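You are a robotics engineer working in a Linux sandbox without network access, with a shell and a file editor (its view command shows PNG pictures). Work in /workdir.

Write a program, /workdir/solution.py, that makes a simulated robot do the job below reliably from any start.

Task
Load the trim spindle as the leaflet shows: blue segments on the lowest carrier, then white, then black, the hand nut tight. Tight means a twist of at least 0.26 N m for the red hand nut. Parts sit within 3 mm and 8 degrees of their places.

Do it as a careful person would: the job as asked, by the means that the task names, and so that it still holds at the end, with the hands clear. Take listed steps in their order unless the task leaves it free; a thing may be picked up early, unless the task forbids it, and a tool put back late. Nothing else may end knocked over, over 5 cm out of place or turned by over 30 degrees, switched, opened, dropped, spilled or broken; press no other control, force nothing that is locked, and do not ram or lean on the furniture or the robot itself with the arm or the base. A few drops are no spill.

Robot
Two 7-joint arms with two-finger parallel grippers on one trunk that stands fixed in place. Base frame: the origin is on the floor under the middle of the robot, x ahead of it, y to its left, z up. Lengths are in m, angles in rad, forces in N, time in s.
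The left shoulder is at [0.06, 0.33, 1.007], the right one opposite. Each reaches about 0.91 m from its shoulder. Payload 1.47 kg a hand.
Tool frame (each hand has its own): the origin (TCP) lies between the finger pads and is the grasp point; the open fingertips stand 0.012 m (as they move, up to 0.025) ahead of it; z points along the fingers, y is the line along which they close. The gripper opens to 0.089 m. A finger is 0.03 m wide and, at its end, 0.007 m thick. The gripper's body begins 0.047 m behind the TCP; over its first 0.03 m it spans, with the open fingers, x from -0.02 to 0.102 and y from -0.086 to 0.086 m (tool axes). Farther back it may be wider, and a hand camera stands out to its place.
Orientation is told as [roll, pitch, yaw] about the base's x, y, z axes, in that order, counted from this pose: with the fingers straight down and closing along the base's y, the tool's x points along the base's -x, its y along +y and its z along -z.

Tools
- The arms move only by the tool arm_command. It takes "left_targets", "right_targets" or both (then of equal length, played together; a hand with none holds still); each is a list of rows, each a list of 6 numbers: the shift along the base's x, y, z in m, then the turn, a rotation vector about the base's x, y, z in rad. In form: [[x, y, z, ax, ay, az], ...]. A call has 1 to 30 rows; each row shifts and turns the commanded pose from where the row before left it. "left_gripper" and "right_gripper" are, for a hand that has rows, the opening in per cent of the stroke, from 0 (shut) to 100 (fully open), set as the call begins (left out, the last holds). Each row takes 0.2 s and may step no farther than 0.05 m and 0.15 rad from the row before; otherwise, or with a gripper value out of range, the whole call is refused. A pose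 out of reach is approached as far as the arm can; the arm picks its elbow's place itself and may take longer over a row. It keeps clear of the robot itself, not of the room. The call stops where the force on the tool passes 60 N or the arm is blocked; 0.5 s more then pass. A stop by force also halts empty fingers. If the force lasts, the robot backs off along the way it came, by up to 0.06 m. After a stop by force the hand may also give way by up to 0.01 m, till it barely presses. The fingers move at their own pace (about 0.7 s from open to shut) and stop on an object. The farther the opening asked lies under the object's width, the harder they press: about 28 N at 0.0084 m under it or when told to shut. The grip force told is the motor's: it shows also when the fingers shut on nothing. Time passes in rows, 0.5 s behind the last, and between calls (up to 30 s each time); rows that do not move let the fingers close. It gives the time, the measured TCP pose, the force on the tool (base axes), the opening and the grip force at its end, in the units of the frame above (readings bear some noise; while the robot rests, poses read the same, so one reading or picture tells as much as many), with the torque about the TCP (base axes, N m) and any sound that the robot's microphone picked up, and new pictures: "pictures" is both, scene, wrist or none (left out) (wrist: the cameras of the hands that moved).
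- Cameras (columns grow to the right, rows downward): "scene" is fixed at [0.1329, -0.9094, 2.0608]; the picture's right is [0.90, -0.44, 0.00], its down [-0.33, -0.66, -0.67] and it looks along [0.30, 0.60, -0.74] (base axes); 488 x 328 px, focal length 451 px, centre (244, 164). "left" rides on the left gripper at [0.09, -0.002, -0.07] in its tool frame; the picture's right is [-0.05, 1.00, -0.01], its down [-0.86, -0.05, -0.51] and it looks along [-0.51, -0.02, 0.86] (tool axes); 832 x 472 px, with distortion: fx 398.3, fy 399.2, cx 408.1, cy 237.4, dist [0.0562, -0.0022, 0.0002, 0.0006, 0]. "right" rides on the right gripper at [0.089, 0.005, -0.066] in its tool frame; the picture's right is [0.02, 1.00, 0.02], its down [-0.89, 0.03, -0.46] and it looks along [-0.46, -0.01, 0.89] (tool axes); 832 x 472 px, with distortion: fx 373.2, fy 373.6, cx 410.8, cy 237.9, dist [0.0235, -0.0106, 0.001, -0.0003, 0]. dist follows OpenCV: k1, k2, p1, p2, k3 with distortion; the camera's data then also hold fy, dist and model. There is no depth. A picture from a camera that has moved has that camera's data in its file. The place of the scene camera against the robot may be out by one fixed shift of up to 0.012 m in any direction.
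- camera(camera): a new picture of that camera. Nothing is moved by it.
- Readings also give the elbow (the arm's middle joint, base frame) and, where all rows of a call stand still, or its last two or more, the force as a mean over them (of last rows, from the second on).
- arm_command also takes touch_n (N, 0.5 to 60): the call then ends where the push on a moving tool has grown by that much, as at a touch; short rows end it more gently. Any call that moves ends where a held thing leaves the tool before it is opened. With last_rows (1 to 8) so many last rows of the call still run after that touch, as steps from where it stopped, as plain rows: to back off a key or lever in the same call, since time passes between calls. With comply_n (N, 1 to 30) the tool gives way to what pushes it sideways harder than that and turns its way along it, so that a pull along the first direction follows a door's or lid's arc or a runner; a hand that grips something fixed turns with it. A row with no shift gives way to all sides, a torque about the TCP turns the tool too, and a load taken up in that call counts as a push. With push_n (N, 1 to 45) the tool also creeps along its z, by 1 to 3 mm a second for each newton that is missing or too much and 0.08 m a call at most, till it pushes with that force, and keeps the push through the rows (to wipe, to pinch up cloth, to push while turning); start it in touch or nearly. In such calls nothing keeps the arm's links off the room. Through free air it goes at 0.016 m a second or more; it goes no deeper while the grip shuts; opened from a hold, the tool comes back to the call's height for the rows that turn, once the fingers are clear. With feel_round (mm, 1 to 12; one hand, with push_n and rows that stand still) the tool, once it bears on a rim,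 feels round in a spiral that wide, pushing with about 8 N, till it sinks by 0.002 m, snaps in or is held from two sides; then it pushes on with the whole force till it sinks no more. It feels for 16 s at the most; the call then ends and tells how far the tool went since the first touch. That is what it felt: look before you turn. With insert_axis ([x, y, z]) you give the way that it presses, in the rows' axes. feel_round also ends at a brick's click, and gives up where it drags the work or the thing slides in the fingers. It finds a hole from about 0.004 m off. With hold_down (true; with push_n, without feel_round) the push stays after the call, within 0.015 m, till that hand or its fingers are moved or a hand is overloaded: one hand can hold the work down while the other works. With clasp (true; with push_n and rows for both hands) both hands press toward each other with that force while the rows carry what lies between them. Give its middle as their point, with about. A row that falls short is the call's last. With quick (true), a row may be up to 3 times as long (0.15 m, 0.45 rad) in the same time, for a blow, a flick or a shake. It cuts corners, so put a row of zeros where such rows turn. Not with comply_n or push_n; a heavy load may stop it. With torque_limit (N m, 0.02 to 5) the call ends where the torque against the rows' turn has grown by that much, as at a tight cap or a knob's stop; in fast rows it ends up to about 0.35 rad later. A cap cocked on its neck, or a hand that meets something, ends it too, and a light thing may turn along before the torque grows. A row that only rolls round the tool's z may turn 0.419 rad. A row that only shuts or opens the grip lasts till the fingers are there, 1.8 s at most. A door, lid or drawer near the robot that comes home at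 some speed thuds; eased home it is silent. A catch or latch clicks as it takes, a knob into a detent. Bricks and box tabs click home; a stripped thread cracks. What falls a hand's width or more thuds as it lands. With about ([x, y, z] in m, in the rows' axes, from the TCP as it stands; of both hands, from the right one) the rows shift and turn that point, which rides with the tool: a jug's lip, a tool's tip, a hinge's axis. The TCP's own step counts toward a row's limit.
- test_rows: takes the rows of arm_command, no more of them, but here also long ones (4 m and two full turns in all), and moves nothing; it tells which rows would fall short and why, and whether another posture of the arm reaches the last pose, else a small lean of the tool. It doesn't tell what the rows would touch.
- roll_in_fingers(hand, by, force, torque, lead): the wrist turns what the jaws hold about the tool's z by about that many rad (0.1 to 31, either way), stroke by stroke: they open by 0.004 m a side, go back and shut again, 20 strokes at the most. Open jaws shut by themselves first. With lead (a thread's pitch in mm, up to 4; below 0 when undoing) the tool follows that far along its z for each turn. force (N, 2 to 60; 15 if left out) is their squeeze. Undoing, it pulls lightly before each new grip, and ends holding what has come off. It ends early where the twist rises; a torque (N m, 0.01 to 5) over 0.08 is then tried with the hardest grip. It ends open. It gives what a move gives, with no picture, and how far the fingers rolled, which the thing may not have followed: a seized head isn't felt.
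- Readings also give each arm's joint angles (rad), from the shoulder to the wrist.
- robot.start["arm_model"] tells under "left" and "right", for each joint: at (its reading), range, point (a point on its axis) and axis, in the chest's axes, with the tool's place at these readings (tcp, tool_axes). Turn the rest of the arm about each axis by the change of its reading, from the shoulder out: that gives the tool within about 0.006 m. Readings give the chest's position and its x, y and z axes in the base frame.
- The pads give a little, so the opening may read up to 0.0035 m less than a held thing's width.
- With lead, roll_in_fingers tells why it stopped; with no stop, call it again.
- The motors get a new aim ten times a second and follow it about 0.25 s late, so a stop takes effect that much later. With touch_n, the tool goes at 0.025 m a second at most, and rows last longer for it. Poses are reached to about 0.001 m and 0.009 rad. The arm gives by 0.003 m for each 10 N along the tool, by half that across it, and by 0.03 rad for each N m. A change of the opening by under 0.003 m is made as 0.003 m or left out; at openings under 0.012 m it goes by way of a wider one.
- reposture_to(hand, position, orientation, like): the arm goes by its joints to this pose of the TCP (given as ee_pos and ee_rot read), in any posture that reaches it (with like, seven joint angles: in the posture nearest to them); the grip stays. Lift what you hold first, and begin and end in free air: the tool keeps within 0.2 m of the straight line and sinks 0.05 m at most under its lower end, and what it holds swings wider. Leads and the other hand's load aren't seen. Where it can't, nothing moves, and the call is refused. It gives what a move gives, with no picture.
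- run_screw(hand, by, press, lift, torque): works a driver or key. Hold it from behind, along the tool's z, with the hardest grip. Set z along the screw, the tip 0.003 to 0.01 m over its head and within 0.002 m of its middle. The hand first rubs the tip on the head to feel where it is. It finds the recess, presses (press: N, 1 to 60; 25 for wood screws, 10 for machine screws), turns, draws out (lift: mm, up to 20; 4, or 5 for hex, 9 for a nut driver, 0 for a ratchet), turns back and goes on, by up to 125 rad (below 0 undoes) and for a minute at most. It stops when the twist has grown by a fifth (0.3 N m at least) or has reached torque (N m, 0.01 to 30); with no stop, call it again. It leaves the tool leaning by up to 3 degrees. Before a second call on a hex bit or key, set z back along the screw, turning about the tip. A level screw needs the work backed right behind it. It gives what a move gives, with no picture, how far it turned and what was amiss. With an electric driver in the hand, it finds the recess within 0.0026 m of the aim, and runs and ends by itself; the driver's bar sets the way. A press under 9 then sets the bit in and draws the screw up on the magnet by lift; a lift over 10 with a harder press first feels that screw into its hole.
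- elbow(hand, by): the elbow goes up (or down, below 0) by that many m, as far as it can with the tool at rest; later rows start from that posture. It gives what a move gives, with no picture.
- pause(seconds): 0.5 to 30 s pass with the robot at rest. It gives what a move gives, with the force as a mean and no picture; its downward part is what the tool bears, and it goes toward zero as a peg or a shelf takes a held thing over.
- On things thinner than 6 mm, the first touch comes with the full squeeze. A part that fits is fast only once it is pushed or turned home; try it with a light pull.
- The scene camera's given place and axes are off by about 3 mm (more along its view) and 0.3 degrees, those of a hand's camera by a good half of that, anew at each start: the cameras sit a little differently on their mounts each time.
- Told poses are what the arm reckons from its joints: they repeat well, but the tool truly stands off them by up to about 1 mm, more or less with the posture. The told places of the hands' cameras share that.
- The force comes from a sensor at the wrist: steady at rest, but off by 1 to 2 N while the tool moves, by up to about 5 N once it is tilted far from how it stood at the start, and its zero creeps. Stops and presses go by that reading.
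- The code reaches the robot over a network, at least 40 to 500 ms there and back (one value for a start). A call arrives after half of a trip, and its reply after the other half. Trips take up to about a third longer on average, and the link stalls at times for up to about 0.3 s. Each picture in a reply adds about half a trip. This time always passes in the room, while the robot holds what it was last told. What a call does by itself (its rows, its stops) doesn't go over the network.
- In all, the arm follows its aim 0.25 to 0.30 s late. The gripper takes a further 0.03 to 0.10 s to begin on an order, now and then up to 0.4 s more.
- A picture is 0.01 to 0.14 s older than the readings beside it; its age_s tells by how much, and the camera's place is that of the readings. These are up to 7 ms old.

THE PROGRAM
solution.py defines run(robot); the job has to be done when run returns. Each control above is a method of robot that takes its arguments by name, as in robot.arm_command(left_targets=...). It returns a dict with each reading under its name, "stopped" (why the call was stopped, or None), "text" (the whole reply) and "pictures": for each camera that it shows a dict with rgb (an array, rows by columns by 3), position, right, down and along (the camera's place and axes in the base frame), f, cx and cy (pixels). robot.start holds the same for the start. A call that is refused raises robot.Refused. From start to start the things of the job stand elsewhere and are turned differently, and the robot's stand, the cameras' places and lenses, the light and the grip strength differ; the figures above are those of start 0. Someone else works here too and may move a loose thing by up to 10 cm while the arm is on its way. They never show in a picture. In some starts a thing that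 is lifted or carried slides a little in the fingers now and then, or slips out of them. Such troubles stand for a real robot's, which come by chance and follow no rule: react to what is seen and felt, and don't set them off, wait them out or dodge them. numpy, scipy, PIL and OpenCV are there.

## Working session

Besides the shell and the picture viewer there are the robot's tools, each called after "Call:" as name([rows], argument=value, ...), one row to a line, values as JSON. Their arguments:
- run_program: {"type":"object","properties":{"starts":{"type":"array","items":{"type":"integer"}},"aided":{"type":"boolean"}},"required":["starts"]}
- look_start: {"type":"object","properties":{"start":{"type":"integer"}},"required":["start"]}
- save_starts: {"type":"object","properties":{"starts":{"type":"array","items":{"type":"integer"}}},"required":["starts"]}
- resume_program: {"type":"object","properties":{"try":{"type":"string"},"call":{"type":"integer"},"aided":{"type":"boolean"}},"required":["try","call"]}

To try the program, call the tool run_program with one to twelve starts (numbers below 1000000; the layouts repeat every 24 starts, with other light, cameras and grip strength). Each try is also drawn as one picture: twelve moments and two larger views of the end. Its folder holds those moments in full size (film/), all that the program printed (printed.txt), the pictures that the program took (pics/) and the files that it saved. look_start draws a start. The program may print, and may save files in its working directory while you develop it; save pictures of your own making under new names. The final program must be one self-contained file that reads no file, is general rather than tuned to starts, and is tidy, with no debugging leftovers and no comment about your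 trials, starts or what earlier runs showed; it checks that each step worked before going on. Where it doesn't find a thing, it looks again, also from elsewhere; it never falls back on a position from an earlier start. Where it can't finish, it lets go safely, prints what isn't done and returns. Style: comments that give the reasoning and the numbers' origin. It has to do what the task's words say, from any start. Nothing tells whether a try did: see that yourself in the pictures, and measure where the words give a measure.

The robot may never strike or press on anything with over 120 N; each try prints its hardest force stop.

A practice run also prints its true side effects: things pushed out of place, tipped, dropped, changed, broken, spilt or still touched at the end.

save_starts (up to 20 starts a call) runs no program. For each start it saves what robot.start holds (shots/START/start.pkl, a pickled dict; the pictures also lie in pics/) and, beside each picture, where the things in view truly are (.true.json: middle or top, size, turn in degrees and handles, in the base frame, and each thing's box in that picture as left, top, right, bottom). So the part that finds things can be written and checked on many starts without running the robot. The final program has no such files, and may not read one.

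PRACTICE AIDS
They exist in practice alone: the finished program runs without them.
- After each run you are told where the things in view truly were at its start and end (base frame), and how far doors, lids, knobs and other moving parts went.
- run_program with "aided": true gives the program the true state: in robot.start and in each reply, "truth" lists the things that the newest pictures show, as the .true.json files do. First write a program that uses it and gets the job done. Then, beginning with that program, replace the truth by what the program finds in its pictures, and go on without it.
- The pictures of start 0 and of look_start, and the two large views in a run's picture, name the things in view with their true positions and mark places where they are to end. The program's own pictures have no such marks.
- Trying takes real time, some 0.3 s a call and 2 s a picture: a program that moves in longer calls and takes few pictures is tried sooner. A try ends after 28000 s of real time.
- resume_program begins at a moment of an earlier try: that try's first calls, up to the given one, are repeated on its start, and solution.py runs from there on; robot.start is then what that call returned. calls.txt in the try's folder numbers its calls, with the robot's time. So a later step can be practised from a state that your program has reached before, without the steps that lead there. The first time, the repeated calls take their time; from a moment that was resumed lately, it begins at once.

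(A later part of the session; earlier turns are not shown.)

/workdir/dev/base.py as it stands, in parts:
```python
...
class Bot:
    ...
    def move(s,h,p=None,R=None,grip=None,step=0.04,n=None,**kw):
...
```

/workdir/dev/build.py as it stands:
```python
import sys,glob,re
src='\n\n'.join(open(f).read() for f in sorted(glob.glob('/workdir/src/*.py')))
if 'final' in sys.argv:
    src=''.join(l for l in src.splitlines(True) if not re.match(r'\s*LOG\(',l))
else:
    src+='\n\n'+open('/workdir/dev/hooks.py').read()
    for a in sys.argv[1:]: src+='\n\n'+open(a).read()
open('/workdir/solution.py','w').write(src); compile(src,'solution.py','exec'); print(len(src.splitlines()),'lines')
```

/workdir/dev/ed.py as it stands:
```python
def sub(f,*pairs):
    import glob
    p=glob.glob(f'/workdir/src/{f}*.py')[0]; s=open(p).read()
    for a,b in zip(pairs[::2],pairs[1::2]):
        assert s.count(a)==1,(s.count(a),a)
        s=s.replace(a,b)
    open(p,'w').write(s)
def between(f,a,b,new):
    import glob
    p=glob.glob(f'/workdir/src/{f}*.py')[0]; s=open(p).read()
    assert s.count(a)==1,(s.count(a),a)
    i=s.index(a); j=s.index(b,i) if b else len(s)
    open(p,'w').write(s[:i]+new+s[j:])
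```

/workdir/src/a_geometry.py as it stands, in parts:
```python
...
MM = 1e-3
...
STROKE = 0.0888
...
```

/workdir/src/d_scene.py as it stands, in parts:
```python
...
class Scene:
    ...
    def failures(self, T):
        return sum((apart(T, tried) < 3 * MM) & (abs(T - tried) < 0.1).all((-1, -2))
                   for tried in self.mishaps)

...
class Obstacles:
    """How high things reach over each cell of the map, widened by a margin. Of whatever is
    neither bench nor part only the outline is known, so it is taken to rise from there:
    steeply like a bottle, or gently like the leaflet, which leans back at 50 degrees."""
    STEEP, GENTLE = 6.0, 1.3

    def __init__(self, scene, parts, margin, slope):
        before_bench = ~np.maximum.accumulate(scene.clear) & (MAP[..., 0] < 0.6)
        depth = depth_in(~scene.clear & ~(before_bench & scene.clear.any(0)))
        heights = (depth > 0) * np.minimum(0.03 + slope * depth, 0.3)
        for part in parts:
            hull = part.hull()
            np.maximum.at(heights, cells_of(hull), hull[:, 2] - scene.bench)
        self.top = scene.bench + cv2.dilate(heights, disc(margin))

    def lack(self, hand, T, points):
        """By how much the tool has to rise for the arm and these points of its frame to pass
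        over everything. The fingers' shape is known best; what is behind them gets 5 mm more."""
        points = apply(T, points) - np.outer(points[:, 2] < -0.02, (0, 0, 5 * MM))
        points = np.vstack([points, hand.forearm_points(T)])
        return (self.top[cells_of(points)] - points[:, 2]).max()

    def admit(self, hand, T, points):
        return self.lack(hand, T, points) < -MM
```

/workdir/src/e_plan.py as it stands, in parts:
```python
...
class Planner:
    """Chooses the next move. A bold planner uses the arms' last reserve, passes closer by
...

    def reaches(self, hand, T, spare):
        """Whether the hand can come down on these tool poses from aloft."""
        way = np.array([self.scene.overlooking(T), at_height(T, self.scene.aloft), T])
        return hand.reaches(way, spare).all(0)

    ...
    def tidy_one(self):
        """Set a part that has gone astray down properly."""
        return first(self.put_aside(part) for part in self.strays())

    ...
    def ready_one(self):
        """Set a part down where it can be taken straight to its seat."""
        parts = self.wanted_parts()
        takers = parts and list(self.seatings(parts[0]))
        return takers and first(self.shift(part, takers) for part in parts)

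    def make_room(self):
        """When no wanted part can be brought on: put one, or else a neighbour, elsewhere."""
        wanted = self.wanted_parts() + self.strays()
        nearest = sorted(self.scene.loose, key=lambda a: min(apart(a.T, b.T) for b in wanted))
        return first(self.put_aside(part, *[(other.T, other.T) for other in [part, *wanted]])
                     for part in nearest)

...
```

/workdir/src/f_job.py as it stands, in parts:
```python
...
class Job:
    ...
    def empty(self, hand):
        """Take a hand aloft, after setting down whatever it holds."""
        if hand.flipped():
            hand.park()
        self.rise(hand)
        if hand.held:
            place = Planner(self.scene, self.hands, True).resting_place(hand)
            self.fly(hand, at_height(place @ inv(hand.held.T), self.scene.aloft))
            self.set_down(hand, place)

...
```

View /workdir/dev/m1.png

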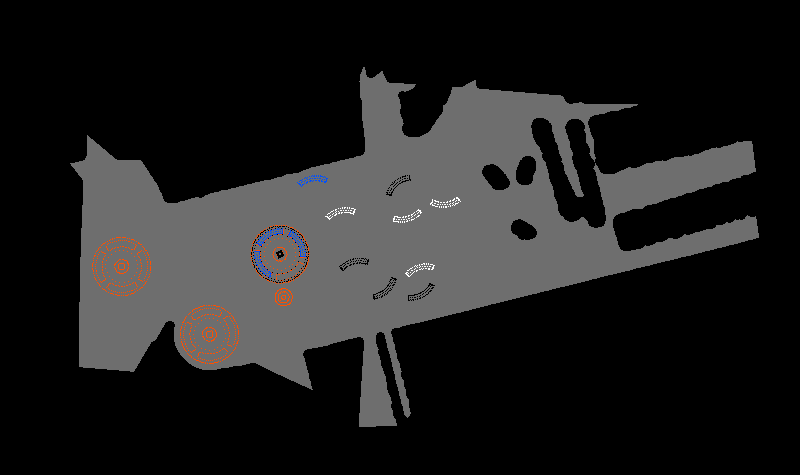

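```bash
cd /workdir/dev && grep -n "slope\|bold" ../src/[def]*.py | cut -c8-150
```

```text
d_scene.py:309:    def __init__(self, scene, parts, margin, slope):
d_scene.py:312:        heights = (depth > 0) * np.minimum(0.03 + slope * depth, 0.3)
e_plan.py:126:    """Chooses the next move. A bold planner uses the arms' last reserve, passes closer by
e_plan.py:130:    def __init__(self, scene, hands, bold):
e_plan.py:131:        self.scene, self.hands, self.bold = scene, hands, bold
e_plan.py:132:        self.spare, self.margin = (3, 3 * MM) if bold else (16, 5 * MM)
e_plan.py:133:        self.slope = Obstacles.GENTLE if bold else Obstacles.STEEP
e_plan.py:135:    def obstacles(self, without, margin=None, slope=None):
e_plan.py:137:        return Obstacles(self.scene, parts, margin or self.margin, slope or self.slope)
e_plan.py:149:                and self.scene.failures(T) <= self.bold]
e_plan.py:174:        choices = self.either_hand(seating_grips(part, self.bold))
e_plan.py:243:        givers = self.takes(part, self.either_hand(carrying_grips(part, self.bold)))
e_plan.py:244:        if self.bold and not givers:
e_plan.py:322:        obstacles = self.obstacles([scene.stand, handle], slope=Obstacles.GENTLE)
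f_job.py:48:        levels = [self.heights(hand, across, Obstacles(scene, scene.parts, 14 * MM, slope),
f_job.py:49:                               STROKE).max() for slope in (Obstacles.STEEP, Obstacles.GENTLE)]
f_job.py:64:        for slope in (Obstacles.STEEP, Obstacles.GENTLE):
f_job.py:65:            obstacles, ways = Obstacles(scene, scene.parts, 8 * MM, slope), []
f_job.py:490:        careful, bold = (Planner(scene, self.hands, bold) for bold in (False, True))
f_job.py:491:        move = (careful.tidy_one() or bold.tidy_one() or careful.stand_move() or bold.stand_move()
f_job.py:492:                or careful.seat_one() or bold.seat_one() or careful.ready_one() or bold.ready_one()
f_job.py:493:                or bold.make_room())
```

```bash
cd /workdir/dev && cat > e13.py <<'EOF'
from ed import *
import re,glob
between('d', '''    """How high things reach over each cell of the map''', '    def __init__(self, scene, parts, margin', '''    """How high things reach over each cell of the map, widened by a margin. Of whatever is
    neither bench nor part only the outline is known, so it is taken to rise from there with
    a step and a slope: steeply like a bottle, or gently like the leaflet, which leans back
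    at 50 degrees. The low step falls short by less than the stretch that a hand feels its
    way down to a part."""
    STEEP, GENTLE, LOW = (0.03, 6.0), (0.03, 1.3), (0.015, 1.3)

''')
sub('d', 'def __init__(self, scene, parts, margin, slope):\n', 'def __init__(self, scene, parts, margin, profile):\n        step, slope = profile\n',
 'np.minimum(0.03 + slope * depth, 0.3)', 'np.minimum(step + slope * depth, 0.3)')
between('e', '''    """Chooses the next move. A bold''', '    def reaches(self, hand, T, spare):', '''    """Chooses the next move. The bolder it is (0 to 2), the more of the arms' last reserve it
    uses, the closer it passes by things, and the more tries it gives to what has failed."""
    AMPLE = 28                          # mm of reach to spare at a place of our own choosing

    def __init__(self, scene, hands, boldness):
        self.scene, self.hands, self.boldness, self.bold = scene, hands, boldness, boldness > 0
        self.spare, self.margin, self.profile = ((16, 5 * MM, Obstacles.STEEP),
                                                 (3, 3 * MM, Obstacles.GENTLE),
                                                 (-1, 3 * MM, Obstacles.LOW))[boldness]

    def obstacles(self, without, margin=None, profile=None):
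        parts = [part for part in self.scene.parts if part not in without]
        return Obstacles(self.scene, parts, margin or self.margin, profile or self.profile)

''')
sub('e', 'self.scene.failures(T) <= self.bold]', 'self.scene.failures(T) <= self.boldness]', 'slope=Obstacles.GENTLE', 'profile=Obstacles.GENTLE')
sub('f', '''Obstacles(scene, scene.parts, 14 * MM, slope),
                               STROKE).max() for slope in''', '''Obstacles(scene, scene.parts, 14 * MM, profile),
                               STROKE).max() for profile in''',
 'for slope in (Obstacles.STEEP, Obstacles.GENTLE):', 'for profile in (Obstacles.STEEP, Obstacles.GENTLE):', '8 * MM, slope), []', '8 * MM, profile), []',
 '''        careful, bold = (Planner(scene, self.hands, bold) for bold in (False, True))''', '''        careful, bold, boldest = (Planner(scene, self.hands, boldness) for boldness in range(3))''',
 '''                or bold.make_room())''', '''                or boldest.tidy_one() or boldest.ready_one() or bold.make_room())''',
 'Planner(self.scene, self.hands, True).resting_place', 'Planner(self.scene, self.hands, boldness=1).resting_place')
EOF
grep -c boldest ../src/f_job.py; python e13.py && OMP_NUM_THREADS=1 python t20.py 032_start31 && cd .. && python dev/build.py
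```

```text
0
032_start31 22 3 SSLIDE C B >blu0 B >blu20 B !>blu55 B C W W !W >whi-20 W C B B !B >bla20 B !N
2226 lines
```

Call:
run_program(starts=[31,37,50,41,51,52,53,54], aided=true)

```text
start 31: the program ran to its end; ended at 1246 s after 402 calls; force stops 0; side effects: none; picture: runs/033_start31/film.png
truly, at the start (base frame, m): spindle stand middle [0.642, 0.295, 0.79], turned -75.0 degrees; trim carrier middle [0.479, 0.428, 0.746], turned -81.0 degrees; blue trim segment middle [0.664, 0.034, 0.737], turned -74.0 degrees; blue trim segment middle [0.718, -0.091, 0.737], turned -61.0 degrees; blue trim segment middle [0.666, 0.167, 0.737], turned -79.0 degrees; blue trim segment middle [0.787, 0.221, 0.737], turned -81.0 degrees; trim carrier middle [0.681, 0.433, 0.746], turned -82.0 degrees; white trim segment middle [0.612, 0.009, 0.737], turned -74.0 degrees; white trim segment middle [0.713, 0.032, 0.737], turned 106.0 degrees; white trim segment middle [0.741, -0.044, 0.737], turned 96.0 degrees; white trim segment middle [0.722, 0.166, 0.737], turned -77.0 degrees; trim carrier middle [0.616, 0.604, 0.746], turned -89.0 degrees; black trim segment middle [0.571, 0.078, 0.737], turned 133.0 degrees; black trim segment middle [0.623, 0.141, 0.737], turned -76.0 degrees; black trim segment middle [0.778, 0.051, 0.737], turned -50.0 degrees; black trim segment middle [0.564, 0.006, 0.737], turned 118.0 degrees
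truly, at the end (base frame, m): spindle stand middle [0.641, 0.288, 0.79], turned -62.0 degrees; trim carrier middle [0.641, 0.288, 0.791], turned -62.0 degrees; blue trim segment middle [0.662, 0.251, 0.756], turned -151.0 degrees; blue trim segment middle [0.604, 0.267, 0.756], turned 119.0 degrees; trim carrier middle [0.641, 0.288, 0.761], turned -61.0 degrees; white trim segment middle [0.661, 0.251, 0.786], turned -153.0 degrees; white trim segment middle [0.605, 0.269, 0.786], turned 117.0 degrees; trim carrier middle [0.641, 0.288, 0.821], turned -152.0 degrees; black trim segment middle [0.605, 0.268, 0.816], turned 118.0 degrees; black trim segment middle [0.678, 0.308, 0.816], turned -62.0 degrees; black trim segment middle [0.621, 0.325, 0.816], turned 28.0 degrees; black trim segment middle [0.661, 0.252, 0.816], turned -152.0 degrees; red hand nut middle [0.641, 0.288, 0.846], turned 78.0 degrees
Setback: the carrier slipped out of the fingers.
The spindle is loaded and its nut is tight.

start 37: the program ran to its end; ended at 1220 s after 431 calls; force stops 0; side effects: none; picture: runs/033_start37/film.png
truly, at the start (base frame, m): spindle stand middle [0.719, 0.034, 0.792], turned -89.0 degrees; trim carrier middle [0.611, 0.182, 0.748], turned -112.0 degrees; blue trim segment middle [0.686, -0.085, 0.739], turned 72.0 degrees; blue trim segment middle [0.747, -0.351, 0.739], turned -72.0 degrees; blue trim segment middle [0.565, -0.172, 0.739], turned 99.0 degrees; blue trim segment middle [0.729, -0.135, 0.739], turned -67.0 degrees; trim carrier middle [0.748, 0.185, 0.748], turned -83.0 degrees; white trim segment middle [0.659, -0.295, 0.739], turned 66.0 degrees; white trim segment middle [0.564, 0.064, 0.739], turned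 -48.0 degrees; white trim segment middle [0.537, -0.251, 0.739], turned -97.0 degrees; white trim segment middle [0.717, -0.231, 0.739], turned -112.0 degrees; trim carrier middle [0.868, 0.315, 0.748], turned -96.0 degrees; black trim segment middle [0.627, -0.179, 0.739], turned -93.0 degrees; black trim segment middle [0.561, -0.331, 0.739], turned -73.0 degrees; black trim segment middle [0.488, -0.201, 0.739], turned 56.0 degrees; black trim segment middle [0.62, -0.086, 0.739], turned -87.0 degrees
truly, at the end (base frame, m): spindle stand middle [0.601, 0.044, 0.792], turned -65.0 degrees; trim carrier middle [0.601, 0.044, 0.763], turned -153.0 degrees; trim carrier middle [0.601, 0.044, 0.793], turned -65.0 degrees; trim carrier middle [0.601, 0.044, 0.822], turned -65.0 degrees; black trim segment middle [0.584, 0.081, 0.817], turned 24.0 degrees; black trim segment middle [0.564, 0.027, 0.817], turned 114.0 degrees; black trim segment middle [0.618, 0.007, 0.817], turned -156.0 degrees; black trim segment middle [0.638, 0.06, 0.817], turned -66.0 degrees; red hand nut middle [0.601, 0.044, 0.847], turned 55.0 degrees; runner block middle [0.518, -0.412, 0.744], turned -119.0 degrees; end stop middle [0.577, -0.505, 0.744], turned -101.0 degrees
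Setback: the white segment slipped out of the fingers.
The spindle is loaded and its nut is tight.

start 50: the program ran to its end; ended at 1318 s after 468 calls; force stops 0; side effects: none; picture: runs/033_start50/film.png
truly, at the start (base frame, m): spindle stand middle [0.707, 0.227, 0.797], turned -47.0 degrees; trim carrier middle [0.546, 0.346, 0.748], turned -85.0 degrees; blue trim segment middle [0.545, -0.089, 0.739], turned 96.0 degrees; blue trim segment middle [0.581, 0.061, 0.739], turned -78.0 degrees; blue trim segment middle [0.705, -0.024, 0.739], turned -87.0 degrees; blue trim segment middle [0.717, 0.103, 0.739], turned -71.0 degrees; trim carrier middle [0.704, 0.378, 0.748], turned -70.0 degrees; white trim segment middle [0.531, 0.021, 0.739], turned -70.0 degrees; white trim segment middle [0.774, 0.053, 0.739], turned 124.0 degrees; white trim segment middle [0.679, 0.06, 0.739], turned -88.0 degrees; white trim segment middle [0.521, 0.107, 0.739], turned -95.0 degrees; trim carrier middle [0.634, 0.584, 0.748], turned -51.0 degrees; black trim segment middle [0.796, -0.064, 0.739], turned 125.0 degrees; black trim segment middle [0.678, -0.109, 0.739], turned -85.0 degrees; black trim segment middle [0.641, -0.044, 0.739], turned 88.0 degrees; black trim segment middle [0.616, 0.095, 0.739], turned -52.0 degrees
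truly, at the end (base frame, m): spindle stand middle [0.641, 0.241, 0.797], turned -58.0 degrees; trim carrier middle [0.641, 0.241, 0.765], turned -61.0 degrees; blue trim segment middle [0.601, 0.218, 0.759], turned 119.0 degrees; blue trim segment middle [0.664, 0.201, 0.759], turned -151.0 degrees; trim carrier middle [0.642, 0.241, 0.798], turned -59.0 degrees; white trim segment middle [0.602, 0.217, 0.792], turned 120.0 degrees; white trim segment middle [0.666, 0.202, 0.792], turned -149.0 degrees; trim carrier middle [0.641, 0.241, 0.831], turned -59.0 degrees; black trim segment middle [0.665, 0.202, 0.825], turned -149.0 degrees; black trim segment middle [0.618, 0.28, 0.825], turned 32.0 degrees; black trim segment middle [0.602, 0.217, 0.825], turned 122.0 degrees; black trim segment middle [0.68, 0.264, 0.825], turned -59.0 degrees; red hand nut middle [0.641, 0.241, 0.858], turned -126.0 degrees
Setback: the carrier doesn't go down the post.
The spindle is loaded and its nut is tight.

start 41: the program ran to its end; ended at 1136 s after 420 calls; force stops 0; side effects: none; picture: runs/033_start41/film.png
truly, at the start (base frame, m): spindle stand middle [0.668, 0.249, 0.811], turned -79.0 degrees; trim carrier middle [0.509, 0.341, 0.763], turned -88.0 degrees; blue trim segment middle [0.699, -0.137, 0.753], turned -81.0 degrees; blue trim segment middle [0.616, 0.082, 0.753], turned -80.0 degrees; blue trim segment middle [0.649, -0.026, 0.753], turned -64.0 degrees; blue trim segment middle [0.543, -0.011, 0.753], turned 120.0 degrees; trim carrier middle [0.656, 0.409, 0.763], turned -57.0 degrees; white trim segment middle [0.577, 0.019, 0.753], turned -82.0 degrees; white trim segment middle [0.636, -0.11, 0.753], turned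 86.0 degrees; white trim segment middle [0.701, 0.111, 0.753], turned -47.0 degrees; white trim segment middle [0.554, -0.103, 0.753], turned 100.0 degrees; trim carrier middle [0.492, 0.545, 0.763], turned -75.0 degrees; black trim segment middle [0.71, 0.023, 0.753], turned 66.0 degrees; black trim segment middle [0.778, 0.126, 0.753], turned -71.0 degrees; black trim segment middle [0.564, 0.112, 0.753], turned -109.0 degrees; black trim segment middle [0.758, -0.06, 0.753], turned -45.0 degrees
truly, at the end (base frame, m): spindle stand middle [0.64, 0.251, 0.811], turned -56.0 degrees; trim carrier middle [0.64, 0.251, 0.812], turned -56.0 degrees; blue trim segment middle [0.665, 0.214, 0.774], turned -147.0 degrees; blue trim segment middle [0.602, 0.227, 0.774], turned 123.0 degrees; trim carrier middle [0.64, 0.252, 0.779], turned -57.0 degrees; white trim segment middle [0.666, 0.214, 0.806], turned -146.0 degrees; white trim segment middle [0.603, 0.226, 0.806], turned 124.0 degrees; trim carrier middle [0.64, 0.251, 0.844], turned -146.0 degrees; black trim segment middle [0.615, 0.288, 0.838], turned 34.0 degrees; black trim segment middle [0.678, 0.276, 0.838], turned -56.0 degrees; black trim segment middle [0.665, 0.214, 0.838], turned -146.0 degrees; black trim segment middle [0.603, 0.226, 0.838], turned 124.0 degrees; red hand nut middle [0.64, 0.251, 0.87], turned -157.0 degrees; runner block middle [0.636, -0.262, 0.758], turned -26.0 degrees
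The spindle is loaded and its nut is tight.

start 51: the program ran to its end; ended at 1305 s after 455 calls; force stops 0; side effects: none; picture: runs/033_start51/film.png
truly, at the start (base frame, m): spindle stand middle [0.733, 0.073, 0.795], turned -107.0 degrees; trim carrier middle [0.607, 0.204, 0.748], turned -100.0 degrees; blue trim segment middle [0.721, -0.312, 0.739], turned -84.0 degrees; blue trim segment middle [0.537, -0.296, 0.739], turned -78.0 degrees; blue trim segment middle [0.613, -0.301, 0.739], turned -53.0 degrees; blue trim segment middle [0.788, -0.314, 0.739], turned 117.0 degrees; trim carrier middle [0.766, 0.216, 0.748], turned -92.0 degrees; white trim segment middle [0.646, -0.048, 0.739], turned -97.0 degrees; white trim segment middle [0.558, -0.037, 0.739], turned 66.0 degrees; white trim segment middle [0.693, -0.163, 0.739], turned -62.0 degrees; white trim segment middle [0.589, -0.163, 0.739], turned 33.0 degrees; trim carrier middle [0.736, 0.373, 0.748], turned -102.0 degrees; black trim segment middle [0.531, -0.144, 0.739], turned -72.0 degrees; black trim segment middle [0.692, -0.098, 0.739], turned -67.0 degrees; black trim segment middle [0.769, -0.195, 0.739], turned -69.0 degrees; black trim segment middle [0.744, -0.091, 0.739], turned 58.0 degrees
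truly, at the end (base frame, m): spindle stand middle [0.608, 0.05, 0.795], turned -66.0 degrees; trim carrier middle [0.608, 0.049, 0.764], turned -155.0 degrees; blue trim segment middle [0.568, 0.03, 0.759], turned 115.0 degrees; blue trim segment middle [0.627, 0.009, 0.759], turned -155.0 degrees; trim carrier middle [0.608, 0.049, 0.828], turned -156.0 degrees; white trim segment middle [0.625, 0.009, 0.79], turned -157.0 degrees; white trim segment middle [0.567, 0.032, 0.79], turned 113.0 degrees; trim carrier middle [0.608, 0.049, 0.796], turned -157.0 degrees; black trim segment middle [0.649, 0.067, 0.822], turned -66.0 degrees; black trim segment middle [0.626, 0.01, 0.822], turned -156.0 degrees; black trim segment middle [0.568, 0.032, 0.822], turned 114.0 degrees; black trim segment middle [0.591, 0.09, 0.822], turned 24.0 degrees; red hand nut middle [0.608, 0.05, 0.854], turned -108.0 degrees; runner block middle [0.599, -0.372, 0.743], turned -142.0 degrees; end stop middle [0.629, -0.435, 0.744], turned -75.0 degrees
Setback: the stand has been moved.
The spindle is loaded and its nut is tight.

start 52: the program ran to its end; ended at 1389 s after 461 calls; force stops 0; side effects: none; picture: runs/033_start52/film.png
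truly, at the start (base frame, m): spindle stand middle [0.665, -0.011, 0.798], turned -113.0 degrees; trim carrier middle [0.619, 0.128, 0.747], turned -103.0 degrees; blue trim segment middle [0.659, -0.225, 0.737], turned 94.0 degrees; blue trim segment middle [0.512, -0.36, 0.737], turned 67.0 degrees; blue trim segment middle [0.679, -0.138, 0.737], turned -68.0 degrees; blue trim segment middle [0.772, -0.121, 0.737], turned -89.0 degrees; trim carrier middle [0.761, 0.167, 0.747], turned -85.0 degrees; white trim segment middle [0.519, -0.236, 0.737], turned -97.0 degrees; white trim segment middle [0.621, -0.23, 0.737], turned -101.0 degrees; white trim segment middle [0.636, -0.378, 0.737], turned 76.0 degrees; white trim segment middle [0.552, -0.122, 0.737], turned -102.0 degrees; trim carrier middle [0.711, 0.32, 0.747], turned -101.0 degrees; black trim segment middle [0.598, -0.324, 0.737], turned 51.0 degrees; black trim segment middle [0.555, 0.006, 0.737], turned -132.0 degrees; black trim segment middle [0.744, -0.226, 0.737], turned -100.0 degrees; black trim segment middle [0.819, -0.302, 0.737], turned -50.0 degrees
truly, at the end (base frame, m): spindle stand middle [0.61, -0.016, 0.798], turned -132.0 degrees; trim carrier middle [0.61, -0.016, 0.765], turned -133.0 degrees; blue trim segment middle [0.578, -0.052, 0.759], turned 137.0 degrees; trim carrier middle [0.61, -0.016, 0.833], turned -42.0 degrees; white trim segment middle [0.574, 0.015, 0.793], turned 49.0 degrees; white trim segment middle [0.579, -0.052, 0.793], turned 139.0 degrees; trim carrier middle [0.61, -0.016, 0.799], turned -131.0 degrees; black trim segment middle [0.574, 0.015, 0.827], turned 49.0 degrees; black trim segment middle [0.579, -0.052, 0.827], turned 138.0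 degrees; black trim segment middle [0.646, -0.048, 0.827], turned -132.0 degrees; black trim segment middle [0.642, 0.019, 0.827], turned -42.0 degrees; red hand nut middle [0.61, -0.016, 0.861], turned 179.0 degrees; runner block middle [0.511, -0.484, 0.742], turned -62.0 degrees
Setback: the fingers have no proper hold of the blue segment.
The spindle is loaded and its nut is tight.

start 53: the program ran to its end; ended at 639 s after 272 calls; force stops 0; side effects: none; picture: runs/033_start53/film.png
truly, at the start (base frame, m): spindle stand middle [0.685, -0.061, 0.797], turned -97.0 degrees; trim carrier middle [0.634, 0.115, 0.749], turned -84.0 degrees; blue trim segment middle [0.542, -0.229, 0.739], turned 77.0 degrees; blue trim segment middle [0.566, -0.388, 0.739], turned -92.0 degrees; blue trim segment middle [0.688, -0.175, 0.739], turned -98.0 degrees; blue trim segment middle [0.726, -0.18, 0.739], turned -87.0 degrees; trim carrier middle [0.782, 0.118, 0.749], turned -106.0 degrees; white trim segment middle [0.534, -0.071, 0.739], turned 66.0 degrees; white trim segment middle [0.58, -0.261, 0.739], turned -97.0 degrees; white trim segment middle [0.643, -0.271, 0.739], turned -104.0 degrees; white trim segment middle [0.745, -0.402, 0.739], turned -73.0 degrees; trim carrier middle [0.822, 0.283, 0.749], turned -118.0 degrees; black trim segment middle [0.491, -0.274, 0.739], turned -108.0 degrees; black trim segment middle [0.624, -0.376, 0.739], turned 84.0 degrees; black trim segment middle [0.558, -0.14, 0.739], turned 78.0 degrees; black trim segment middle [0.718, -0.294, 0.739], turned -121.0 degrees
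truly, at the end (base frame, m): spindle stand middle [0.6, -0.118, 0.797], turned -108.0 degrees; trim carrier middle [0.638, 0.207, 0.749], turned -82.0 degrees; blue trim segment middle [0.542, -0.229, 0.739], turned 77.0 degrees; blue trim segment middle [0.566, -0.388, 0.739], turned -92.0 degrees; blue trim segment middle [0.688, -0.175, 0.739], turned -98.0 degrees; blue trim segment middle [0.726, -0.18, 0.739], turned -87.0 degrees; trim carrier middle [0.679, 0.066, 0.749], turned -107.0 degrees; white trim segment middle [0.534, -0.071, 0.739], turned 66.0 degrees; white trim segment middle [0.58, -0.261, 0.739], turned -97.0 degrees; white trim segment middle [0.643, -0.271, 0.739], turned -104.0 degrees; white trim segment middle [0.745, -0.402, 0.739], turned -73.0 degrees; trim carrier middle [0.822, 0.283, 0.749], turned -118.0 degrees; black trim segment middle [0.491, -0.274, 0.739], turned -108.0 degrees; black trim segment middle [0.624, -0.376, 0.739], turned 84.0 degrees; black trim segment middle [0.551, -0.32, 0.739], turned -13.0 degrees; black trim segment middle [0.718, -0.294, 0.739], turned -121.0 degrees
Setback: the fingers have no proper hold of the carrier.
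Stopped: too many tries have brought nothing. Not done: putting on 3 x carrier, putting on 4 x blue segment, putting on 4 x white segment, putting on 4 x black segment, putting on 1 x nut, tightening the nut.

start 54: the program ran to its end; ended at 1269 s after 412 calls; force stops 0; side effects: none; picture: runs/033_start54/film.png
truly, at the start (base frame, m): spindle stand middle [0.666, 0.053, 0.795], turned -100.0 degrees; trim carrier middle [0.608, 0.221, 0.747], turned -104.0 degrees; blue trim segment middle [0.743, -0.086, 0.737], turned 79.0 degrees; blue trim segment middle [0.541, 0.022, 0.737], turned -84.0 degrees; blue trim segment middle [0.65, -0.3, 0.737], turned 113.0 degrees; blue trim segment middle [0.528, -0.082, 0.737], turned -111.0 degrees; trim carrier middle [0.752, 0.207, 0.747], turned -108.0 degrees; white trim segment middle [0.698, -0.086, 0.737], turned -107.0 degrees; white trim segment middle [0.569, -0.161, 0.737], turned -78.0 degrees; white trim segment middle [0.642, -0.194, 0.737], turned 90.0 degrees; white trim segment middle [0.77, -0.189, 0.737], turned -86.0 degrees; trim carrier middle [0.73, 0.395, 0.747], turned -123.0 degrees; black trim segment middle [0.621, -0.082, 0.737], turned 64.0 degrees; black trim segment middle [0.582, -0.302, 0.737], turned -72.0 degrees; black trim segment middle [0.574, -0.085, 0.737], turned -121.0 degrees; black trim segment middle [0.738, -0.302, 0.737], turned -67.0 degrees
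truly, at the end (base frame, m): spindle stand middle [0.586, 0.016, 0.795], turned -127.0 degrees; trim carrier middle [0.586, 0.016, 0.763], turned -129.0 degrees; blue trim segment middle [0.558, -0.019, 0.757], turned 141.0 degrees; trim carrier middle [0.586, 0.017, 0.828], turned -127.0 degrees; white trim segment middle [0.622, -0.011, 0.79], turned -128.0 degrees; white trim segment middle [0.559, -0.02, 0.79], turned 143.0 degrees; trim carrier middle [0.586, 0.017, 0.796], turned -127.0 degrees; black trim segment middle [0.55, 0.044, 0.823], turned 53.0 degrees; black trim segment middle [0.622, -0.01, 0.823], turned -127.0 degrees; black trim segment middle [0.559, -0.019, 0.823], turned 143.0 degrees; black trim segment middle [0.613, 0.053, 0.823], turned -37.0 degrees; red hand nut middle [0.586, 0.016, 0.855], turned -68.0 degrees; runner block middle [0.537, -0.408, 0.742], turned -84.0 degrees; end stop middle [0.605, -0.409, 0.741], turned -130.0 degrees
The spindle is loaded and its nut is tight.
```

```bash
cd /workdir; ls runs | tail -12; cat runs/033_start53/printed.txt | tail -20; wc -l runs/033_start53/log.txt; cut -c1-220 runs/033_start53/log.txt | tail -80
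```

```text
032_start46
032_start48
032_start49
032_start50
033_start31
033_start37
033_start41
033_start50
033_start51
033_start52
033_start53
033_start54
Setback: the fingers have no proper hold of the carrier.
Stopped: too many tries have brought nothing. Not done: putting on 3 x carrier, putting on 4 x blue segment, putting on 4 x white segment, putting on 4 x black segment, putting on 1 x nut, tightening the nut.
66 runs/033_start53/log.txt
  47.8 v7 tri 0.7317 1.019 []
  74.5 v10 mount 63 7 [-1.8  1.6  1.8]mm [-0.1 -0.   0.2]deg 1.768 0.2157 [-0.39  0.12 -0.21]
 107.4 v13 mount 27 7 [-1.8 -0.7 -1.4]mm [-0.1  0.3  0.3]deg 1.508 1.25 [-0.29 -0.48  0.14]
 107.4 v13 felt 0.7329 1.016 0.0002
 107.4 v13 MOVE black segment at [0.56, -0.143] 169 right lean 0 w 64 tw 0 -> [0.552, -0.318] 79
 128.8 v14 way 32 0.1778 [50 50 50 50 50 50 50 50 50 50 52]
 139.7 v15 held black segment [0.7  0.72] [0.7 0.4 0.2]mm [-0.6 -1.6 -0.8]deg
 145.1 v15 MOVE stand at [0.685, -0.062] -6 right lean 0 w 12 tw 0 -> [0.6, -0.118] -18
 173.9 v16 MOVE carrier at [0.634, 0.114] 6 left lean 0 w 30 tw 0 -> [0.632, 0.114] 6
 196.8 v17 way 7 0.002134 [59 59 64]
 199.7 v18 held carrier [0.6  0.57 0.57 0.33] [ 0.2 -0.5  0.2]mm [0.3 0.1 0.4]deg
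 205.2 v18 MOVE carrier at [0.632, 0.114] 6 left lean 0 w 30 tw 0 -> [0.632, 0.114] 6
 217.5 v19 way 7 0.0009711 [59 59 64]
 220.4 v20 held carrier [0.6  0.57 0.57 0.37] [ 0.3 -0.4 -0.2]mm [ 0.1  0.  -0.3]deg
 225.8 v20 MOVE carrier at [0.632, 0.114] 6 left lean 0 w 30 tw 0 -> [0.632, 0.114] 6
 239.3 v21 PRINT Setback: the fingers have no proper hold of the carrier.
 278.0 v28 examine carrier [np.float64(0.64), np.float64(0.64)] [637.6 207.1 732.4]mm [-0.2 -0.1  7.6]deg
 278.0 v28 MOVE carrier at [0.782, 0.117] 74 left lean 20 w 30 tw 0 -> [0.68, 0.066] 74
 296.5 v29 way 25 0.114 [59 59 59 59 59 59 59 59 65]
 303.3 v30 held carrier [0.68 0.65 0.64 0.38] [0.8 0.2 0.3]mm [-0.   0.4 -0.1]deg
 308.8 v30 MOVE carrier at [0.68, 0.067] 74 left lean 0 w 30 tw 0 -> [0.68, 0.066] 74
 323.2 v31 way 7 0.0008715 [59 59 64]
 326.3 v32 held carrier [0.64 0.61 0.61 0.43] [-0.5 -0.1 -0.1]mm [ 0.2  0.2 -0. ]deg
 331.9 v32 MOVE carrier at [0.679, 0.066] 74 left lean 0 w 30 tw 0 -> [0.68, 0.066] 74
 344.6 v33 way 7 0.001765 [59 59 64]
 347.6 v34 held carrier [0.63 0.61 0.6  0.34] [ 0.6 -0.3 -0.1]mm [ 0.2  0.2 -0. ]deg
 353.8 v34 MOVE carrier at [0.68, 0.066] 74 left lean 0 w 30 tw 0 -> [0.68, 0.066] 74
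 366.3 v35 way 7 0.001122 [57 57 62]
 369.3 v36 held carrier [0.62 0.59 0.6  0.32] [ 0.6 -0.3 -0.2]mm [ 0.3  0.2 -0.1]deg
 374.8 v36 MOVE carrier at [0.68, 0.066] 74 left lean 0 w 30 tw 0 -> [0.68, 0.066] 74
 388.6 v37 way 7 0.0015 [59 59 64]
 391.6 v38 held carrier [0.64 0.61 0.61 0.33] [ 0.6 -0.6 -0.2]mm [0.2 0.1 0. ]deg
 397.7 v38 MOVE carrier at [0.68, 0.066] 74 left lean 0 w 30 tw 0 -> [0.68, 0.066] 74
 410.8 v39 way 7 0.000747 [58 58 63]
 413.8 v40 held carrier [0.62 0.59 0.59 0.35] [ 0.7 -0.5  0. ]mm [0.3 0.2 0. ]deg
 419.2 v40 MOVE carrier at [0.681, 0.066] 74 left lean 0 w 30 tw 0 -> [0.68, 0.066] 74
 431.7 v41 way 7 0.0005356 [60 60 65]
 434.7 v42 held carrier [0.64 0.62 0.61 0.41] [ 0.  -0.5 -0.4]mm [0.3 0.1 0.2]deg
 440.9 v42 MOVE carrier at [0.68, 0.066] 74 left lean 0 w 30 tw 0 -> [0.68, 0.066] 74
 454.6 v43 way 7 0.0016 [59 59 64]
 457.6 v44 held carrier [0.63 0.61 0.6  0.35] [ 0.5  0.1 -0.2]mm [0.4 0.1 0.1]deg
 463.0 v44 MOVE carrier at [0.68, 0.067] 74 left lean 0 w 30 tw 0 -> [0.68, 0.066] 74
 474.9 v45 way 7 0.0007642 [59 59 64]
 477.9 v46 held carrier [0.63 0.6  0.61 0.4 ] [ 0.6  0.1 -0.5]mm [ 0.3  0.2 -0.2]deg
 483.3 v46 MOVE carrier at [0.68, 0.066] 74 left lean 0 w 30 tw 0 -> [0.68, 0.066] 74
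 496.0 v47 way 7 0.001463 [60 60 65]
 499.0 v48 held carrier [0.63 0.6  0.61 0.32] [ 0.4 -0.3 -0.4]mm [ 0.3  0.2 -0. ]deg
 504.5 v48 MOVE carrier at [0.681, 0.067] 74 left lean 0 w 30 tw 0 -> [0.68, 0.066] 74
 517.0 v49 way 7 0.00145 [59 59 64]
 519.9 v50 held carrier [0.63 0.6  0.6  0.33] [ 1.  -0.6 -0.5]mm [0.3 0.2 0. ]deg
 525.7 v50 MOVE carrier at [0.681, 0.066] 74 left lean 0 w 30 tw 0 -> [0.68, 0.066] 74
 538.4 v51 way 7 0.0007251 [59 59 64]
 541.4 v52 held carrier [0.64 0.61 0.61 0.35] [ 1.  -0.4  0.1]mm [0.3 0.2 0. ]deg
 546.7 v52 MOVE carrier at [0.68, 0.066] 74 left lean 0 w 30 tw 0 -> [0.68, 0.066] 74
 559.1 v53 way 7 0.0006507 [59 59 64]
 562.1 v54 held carrier [0.63 0.6  0.6  0.33] [ 1.1 -0.3 -0.1]mm [ 0.4  0.2 -0. ]deg
 568.2 v54 MOVE carrier at [0.68, 0.067] 74 left lean 0 w 30 tw 0 -> [0.68, 0.066] 74
 581.2 v55 way 7 0.0006278 [58 58 63]
 584.2 v56 held carrier [0.64 0.6  0.61 0.35] [ 1.  -0.6 -0.1]mm [0.3 0.1 0.1]deg
 590.3 v56 MOVE carrier at [0.681, 0.066] 74 left lean 0 w 30 tw 0 -> [0.68, 0.066] 74
 603.3 v57 way 7 0.0006998 [59 59 64]
 606.3 v58 held carrier [0.62 0.59 0.6  0.36] [ 0.8 -0.2 -0.6]mm [ 0.3  0.2 -0. ]deg
 611.7 v58 MOVE carrier at [0.68, 0.066] 74 left lean 0 w 30 tw 0 -> [0.68, 0.066] 74
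 624.0 v59 way 7 0.001772 [59 59 64]
 627.0 v60 held carrier [0.64 0.61 0.61 0.34] [ 0.9 -0.3 -0.3]mm [ 0.3  0.2 -0.3]deg
 633.7 v60 PRINT Stopped: too many tries have brought nothing. Not done: putting on 3 x carrier, putting on 4 x blue segment, putting on 4 x white segment, putting on 
```

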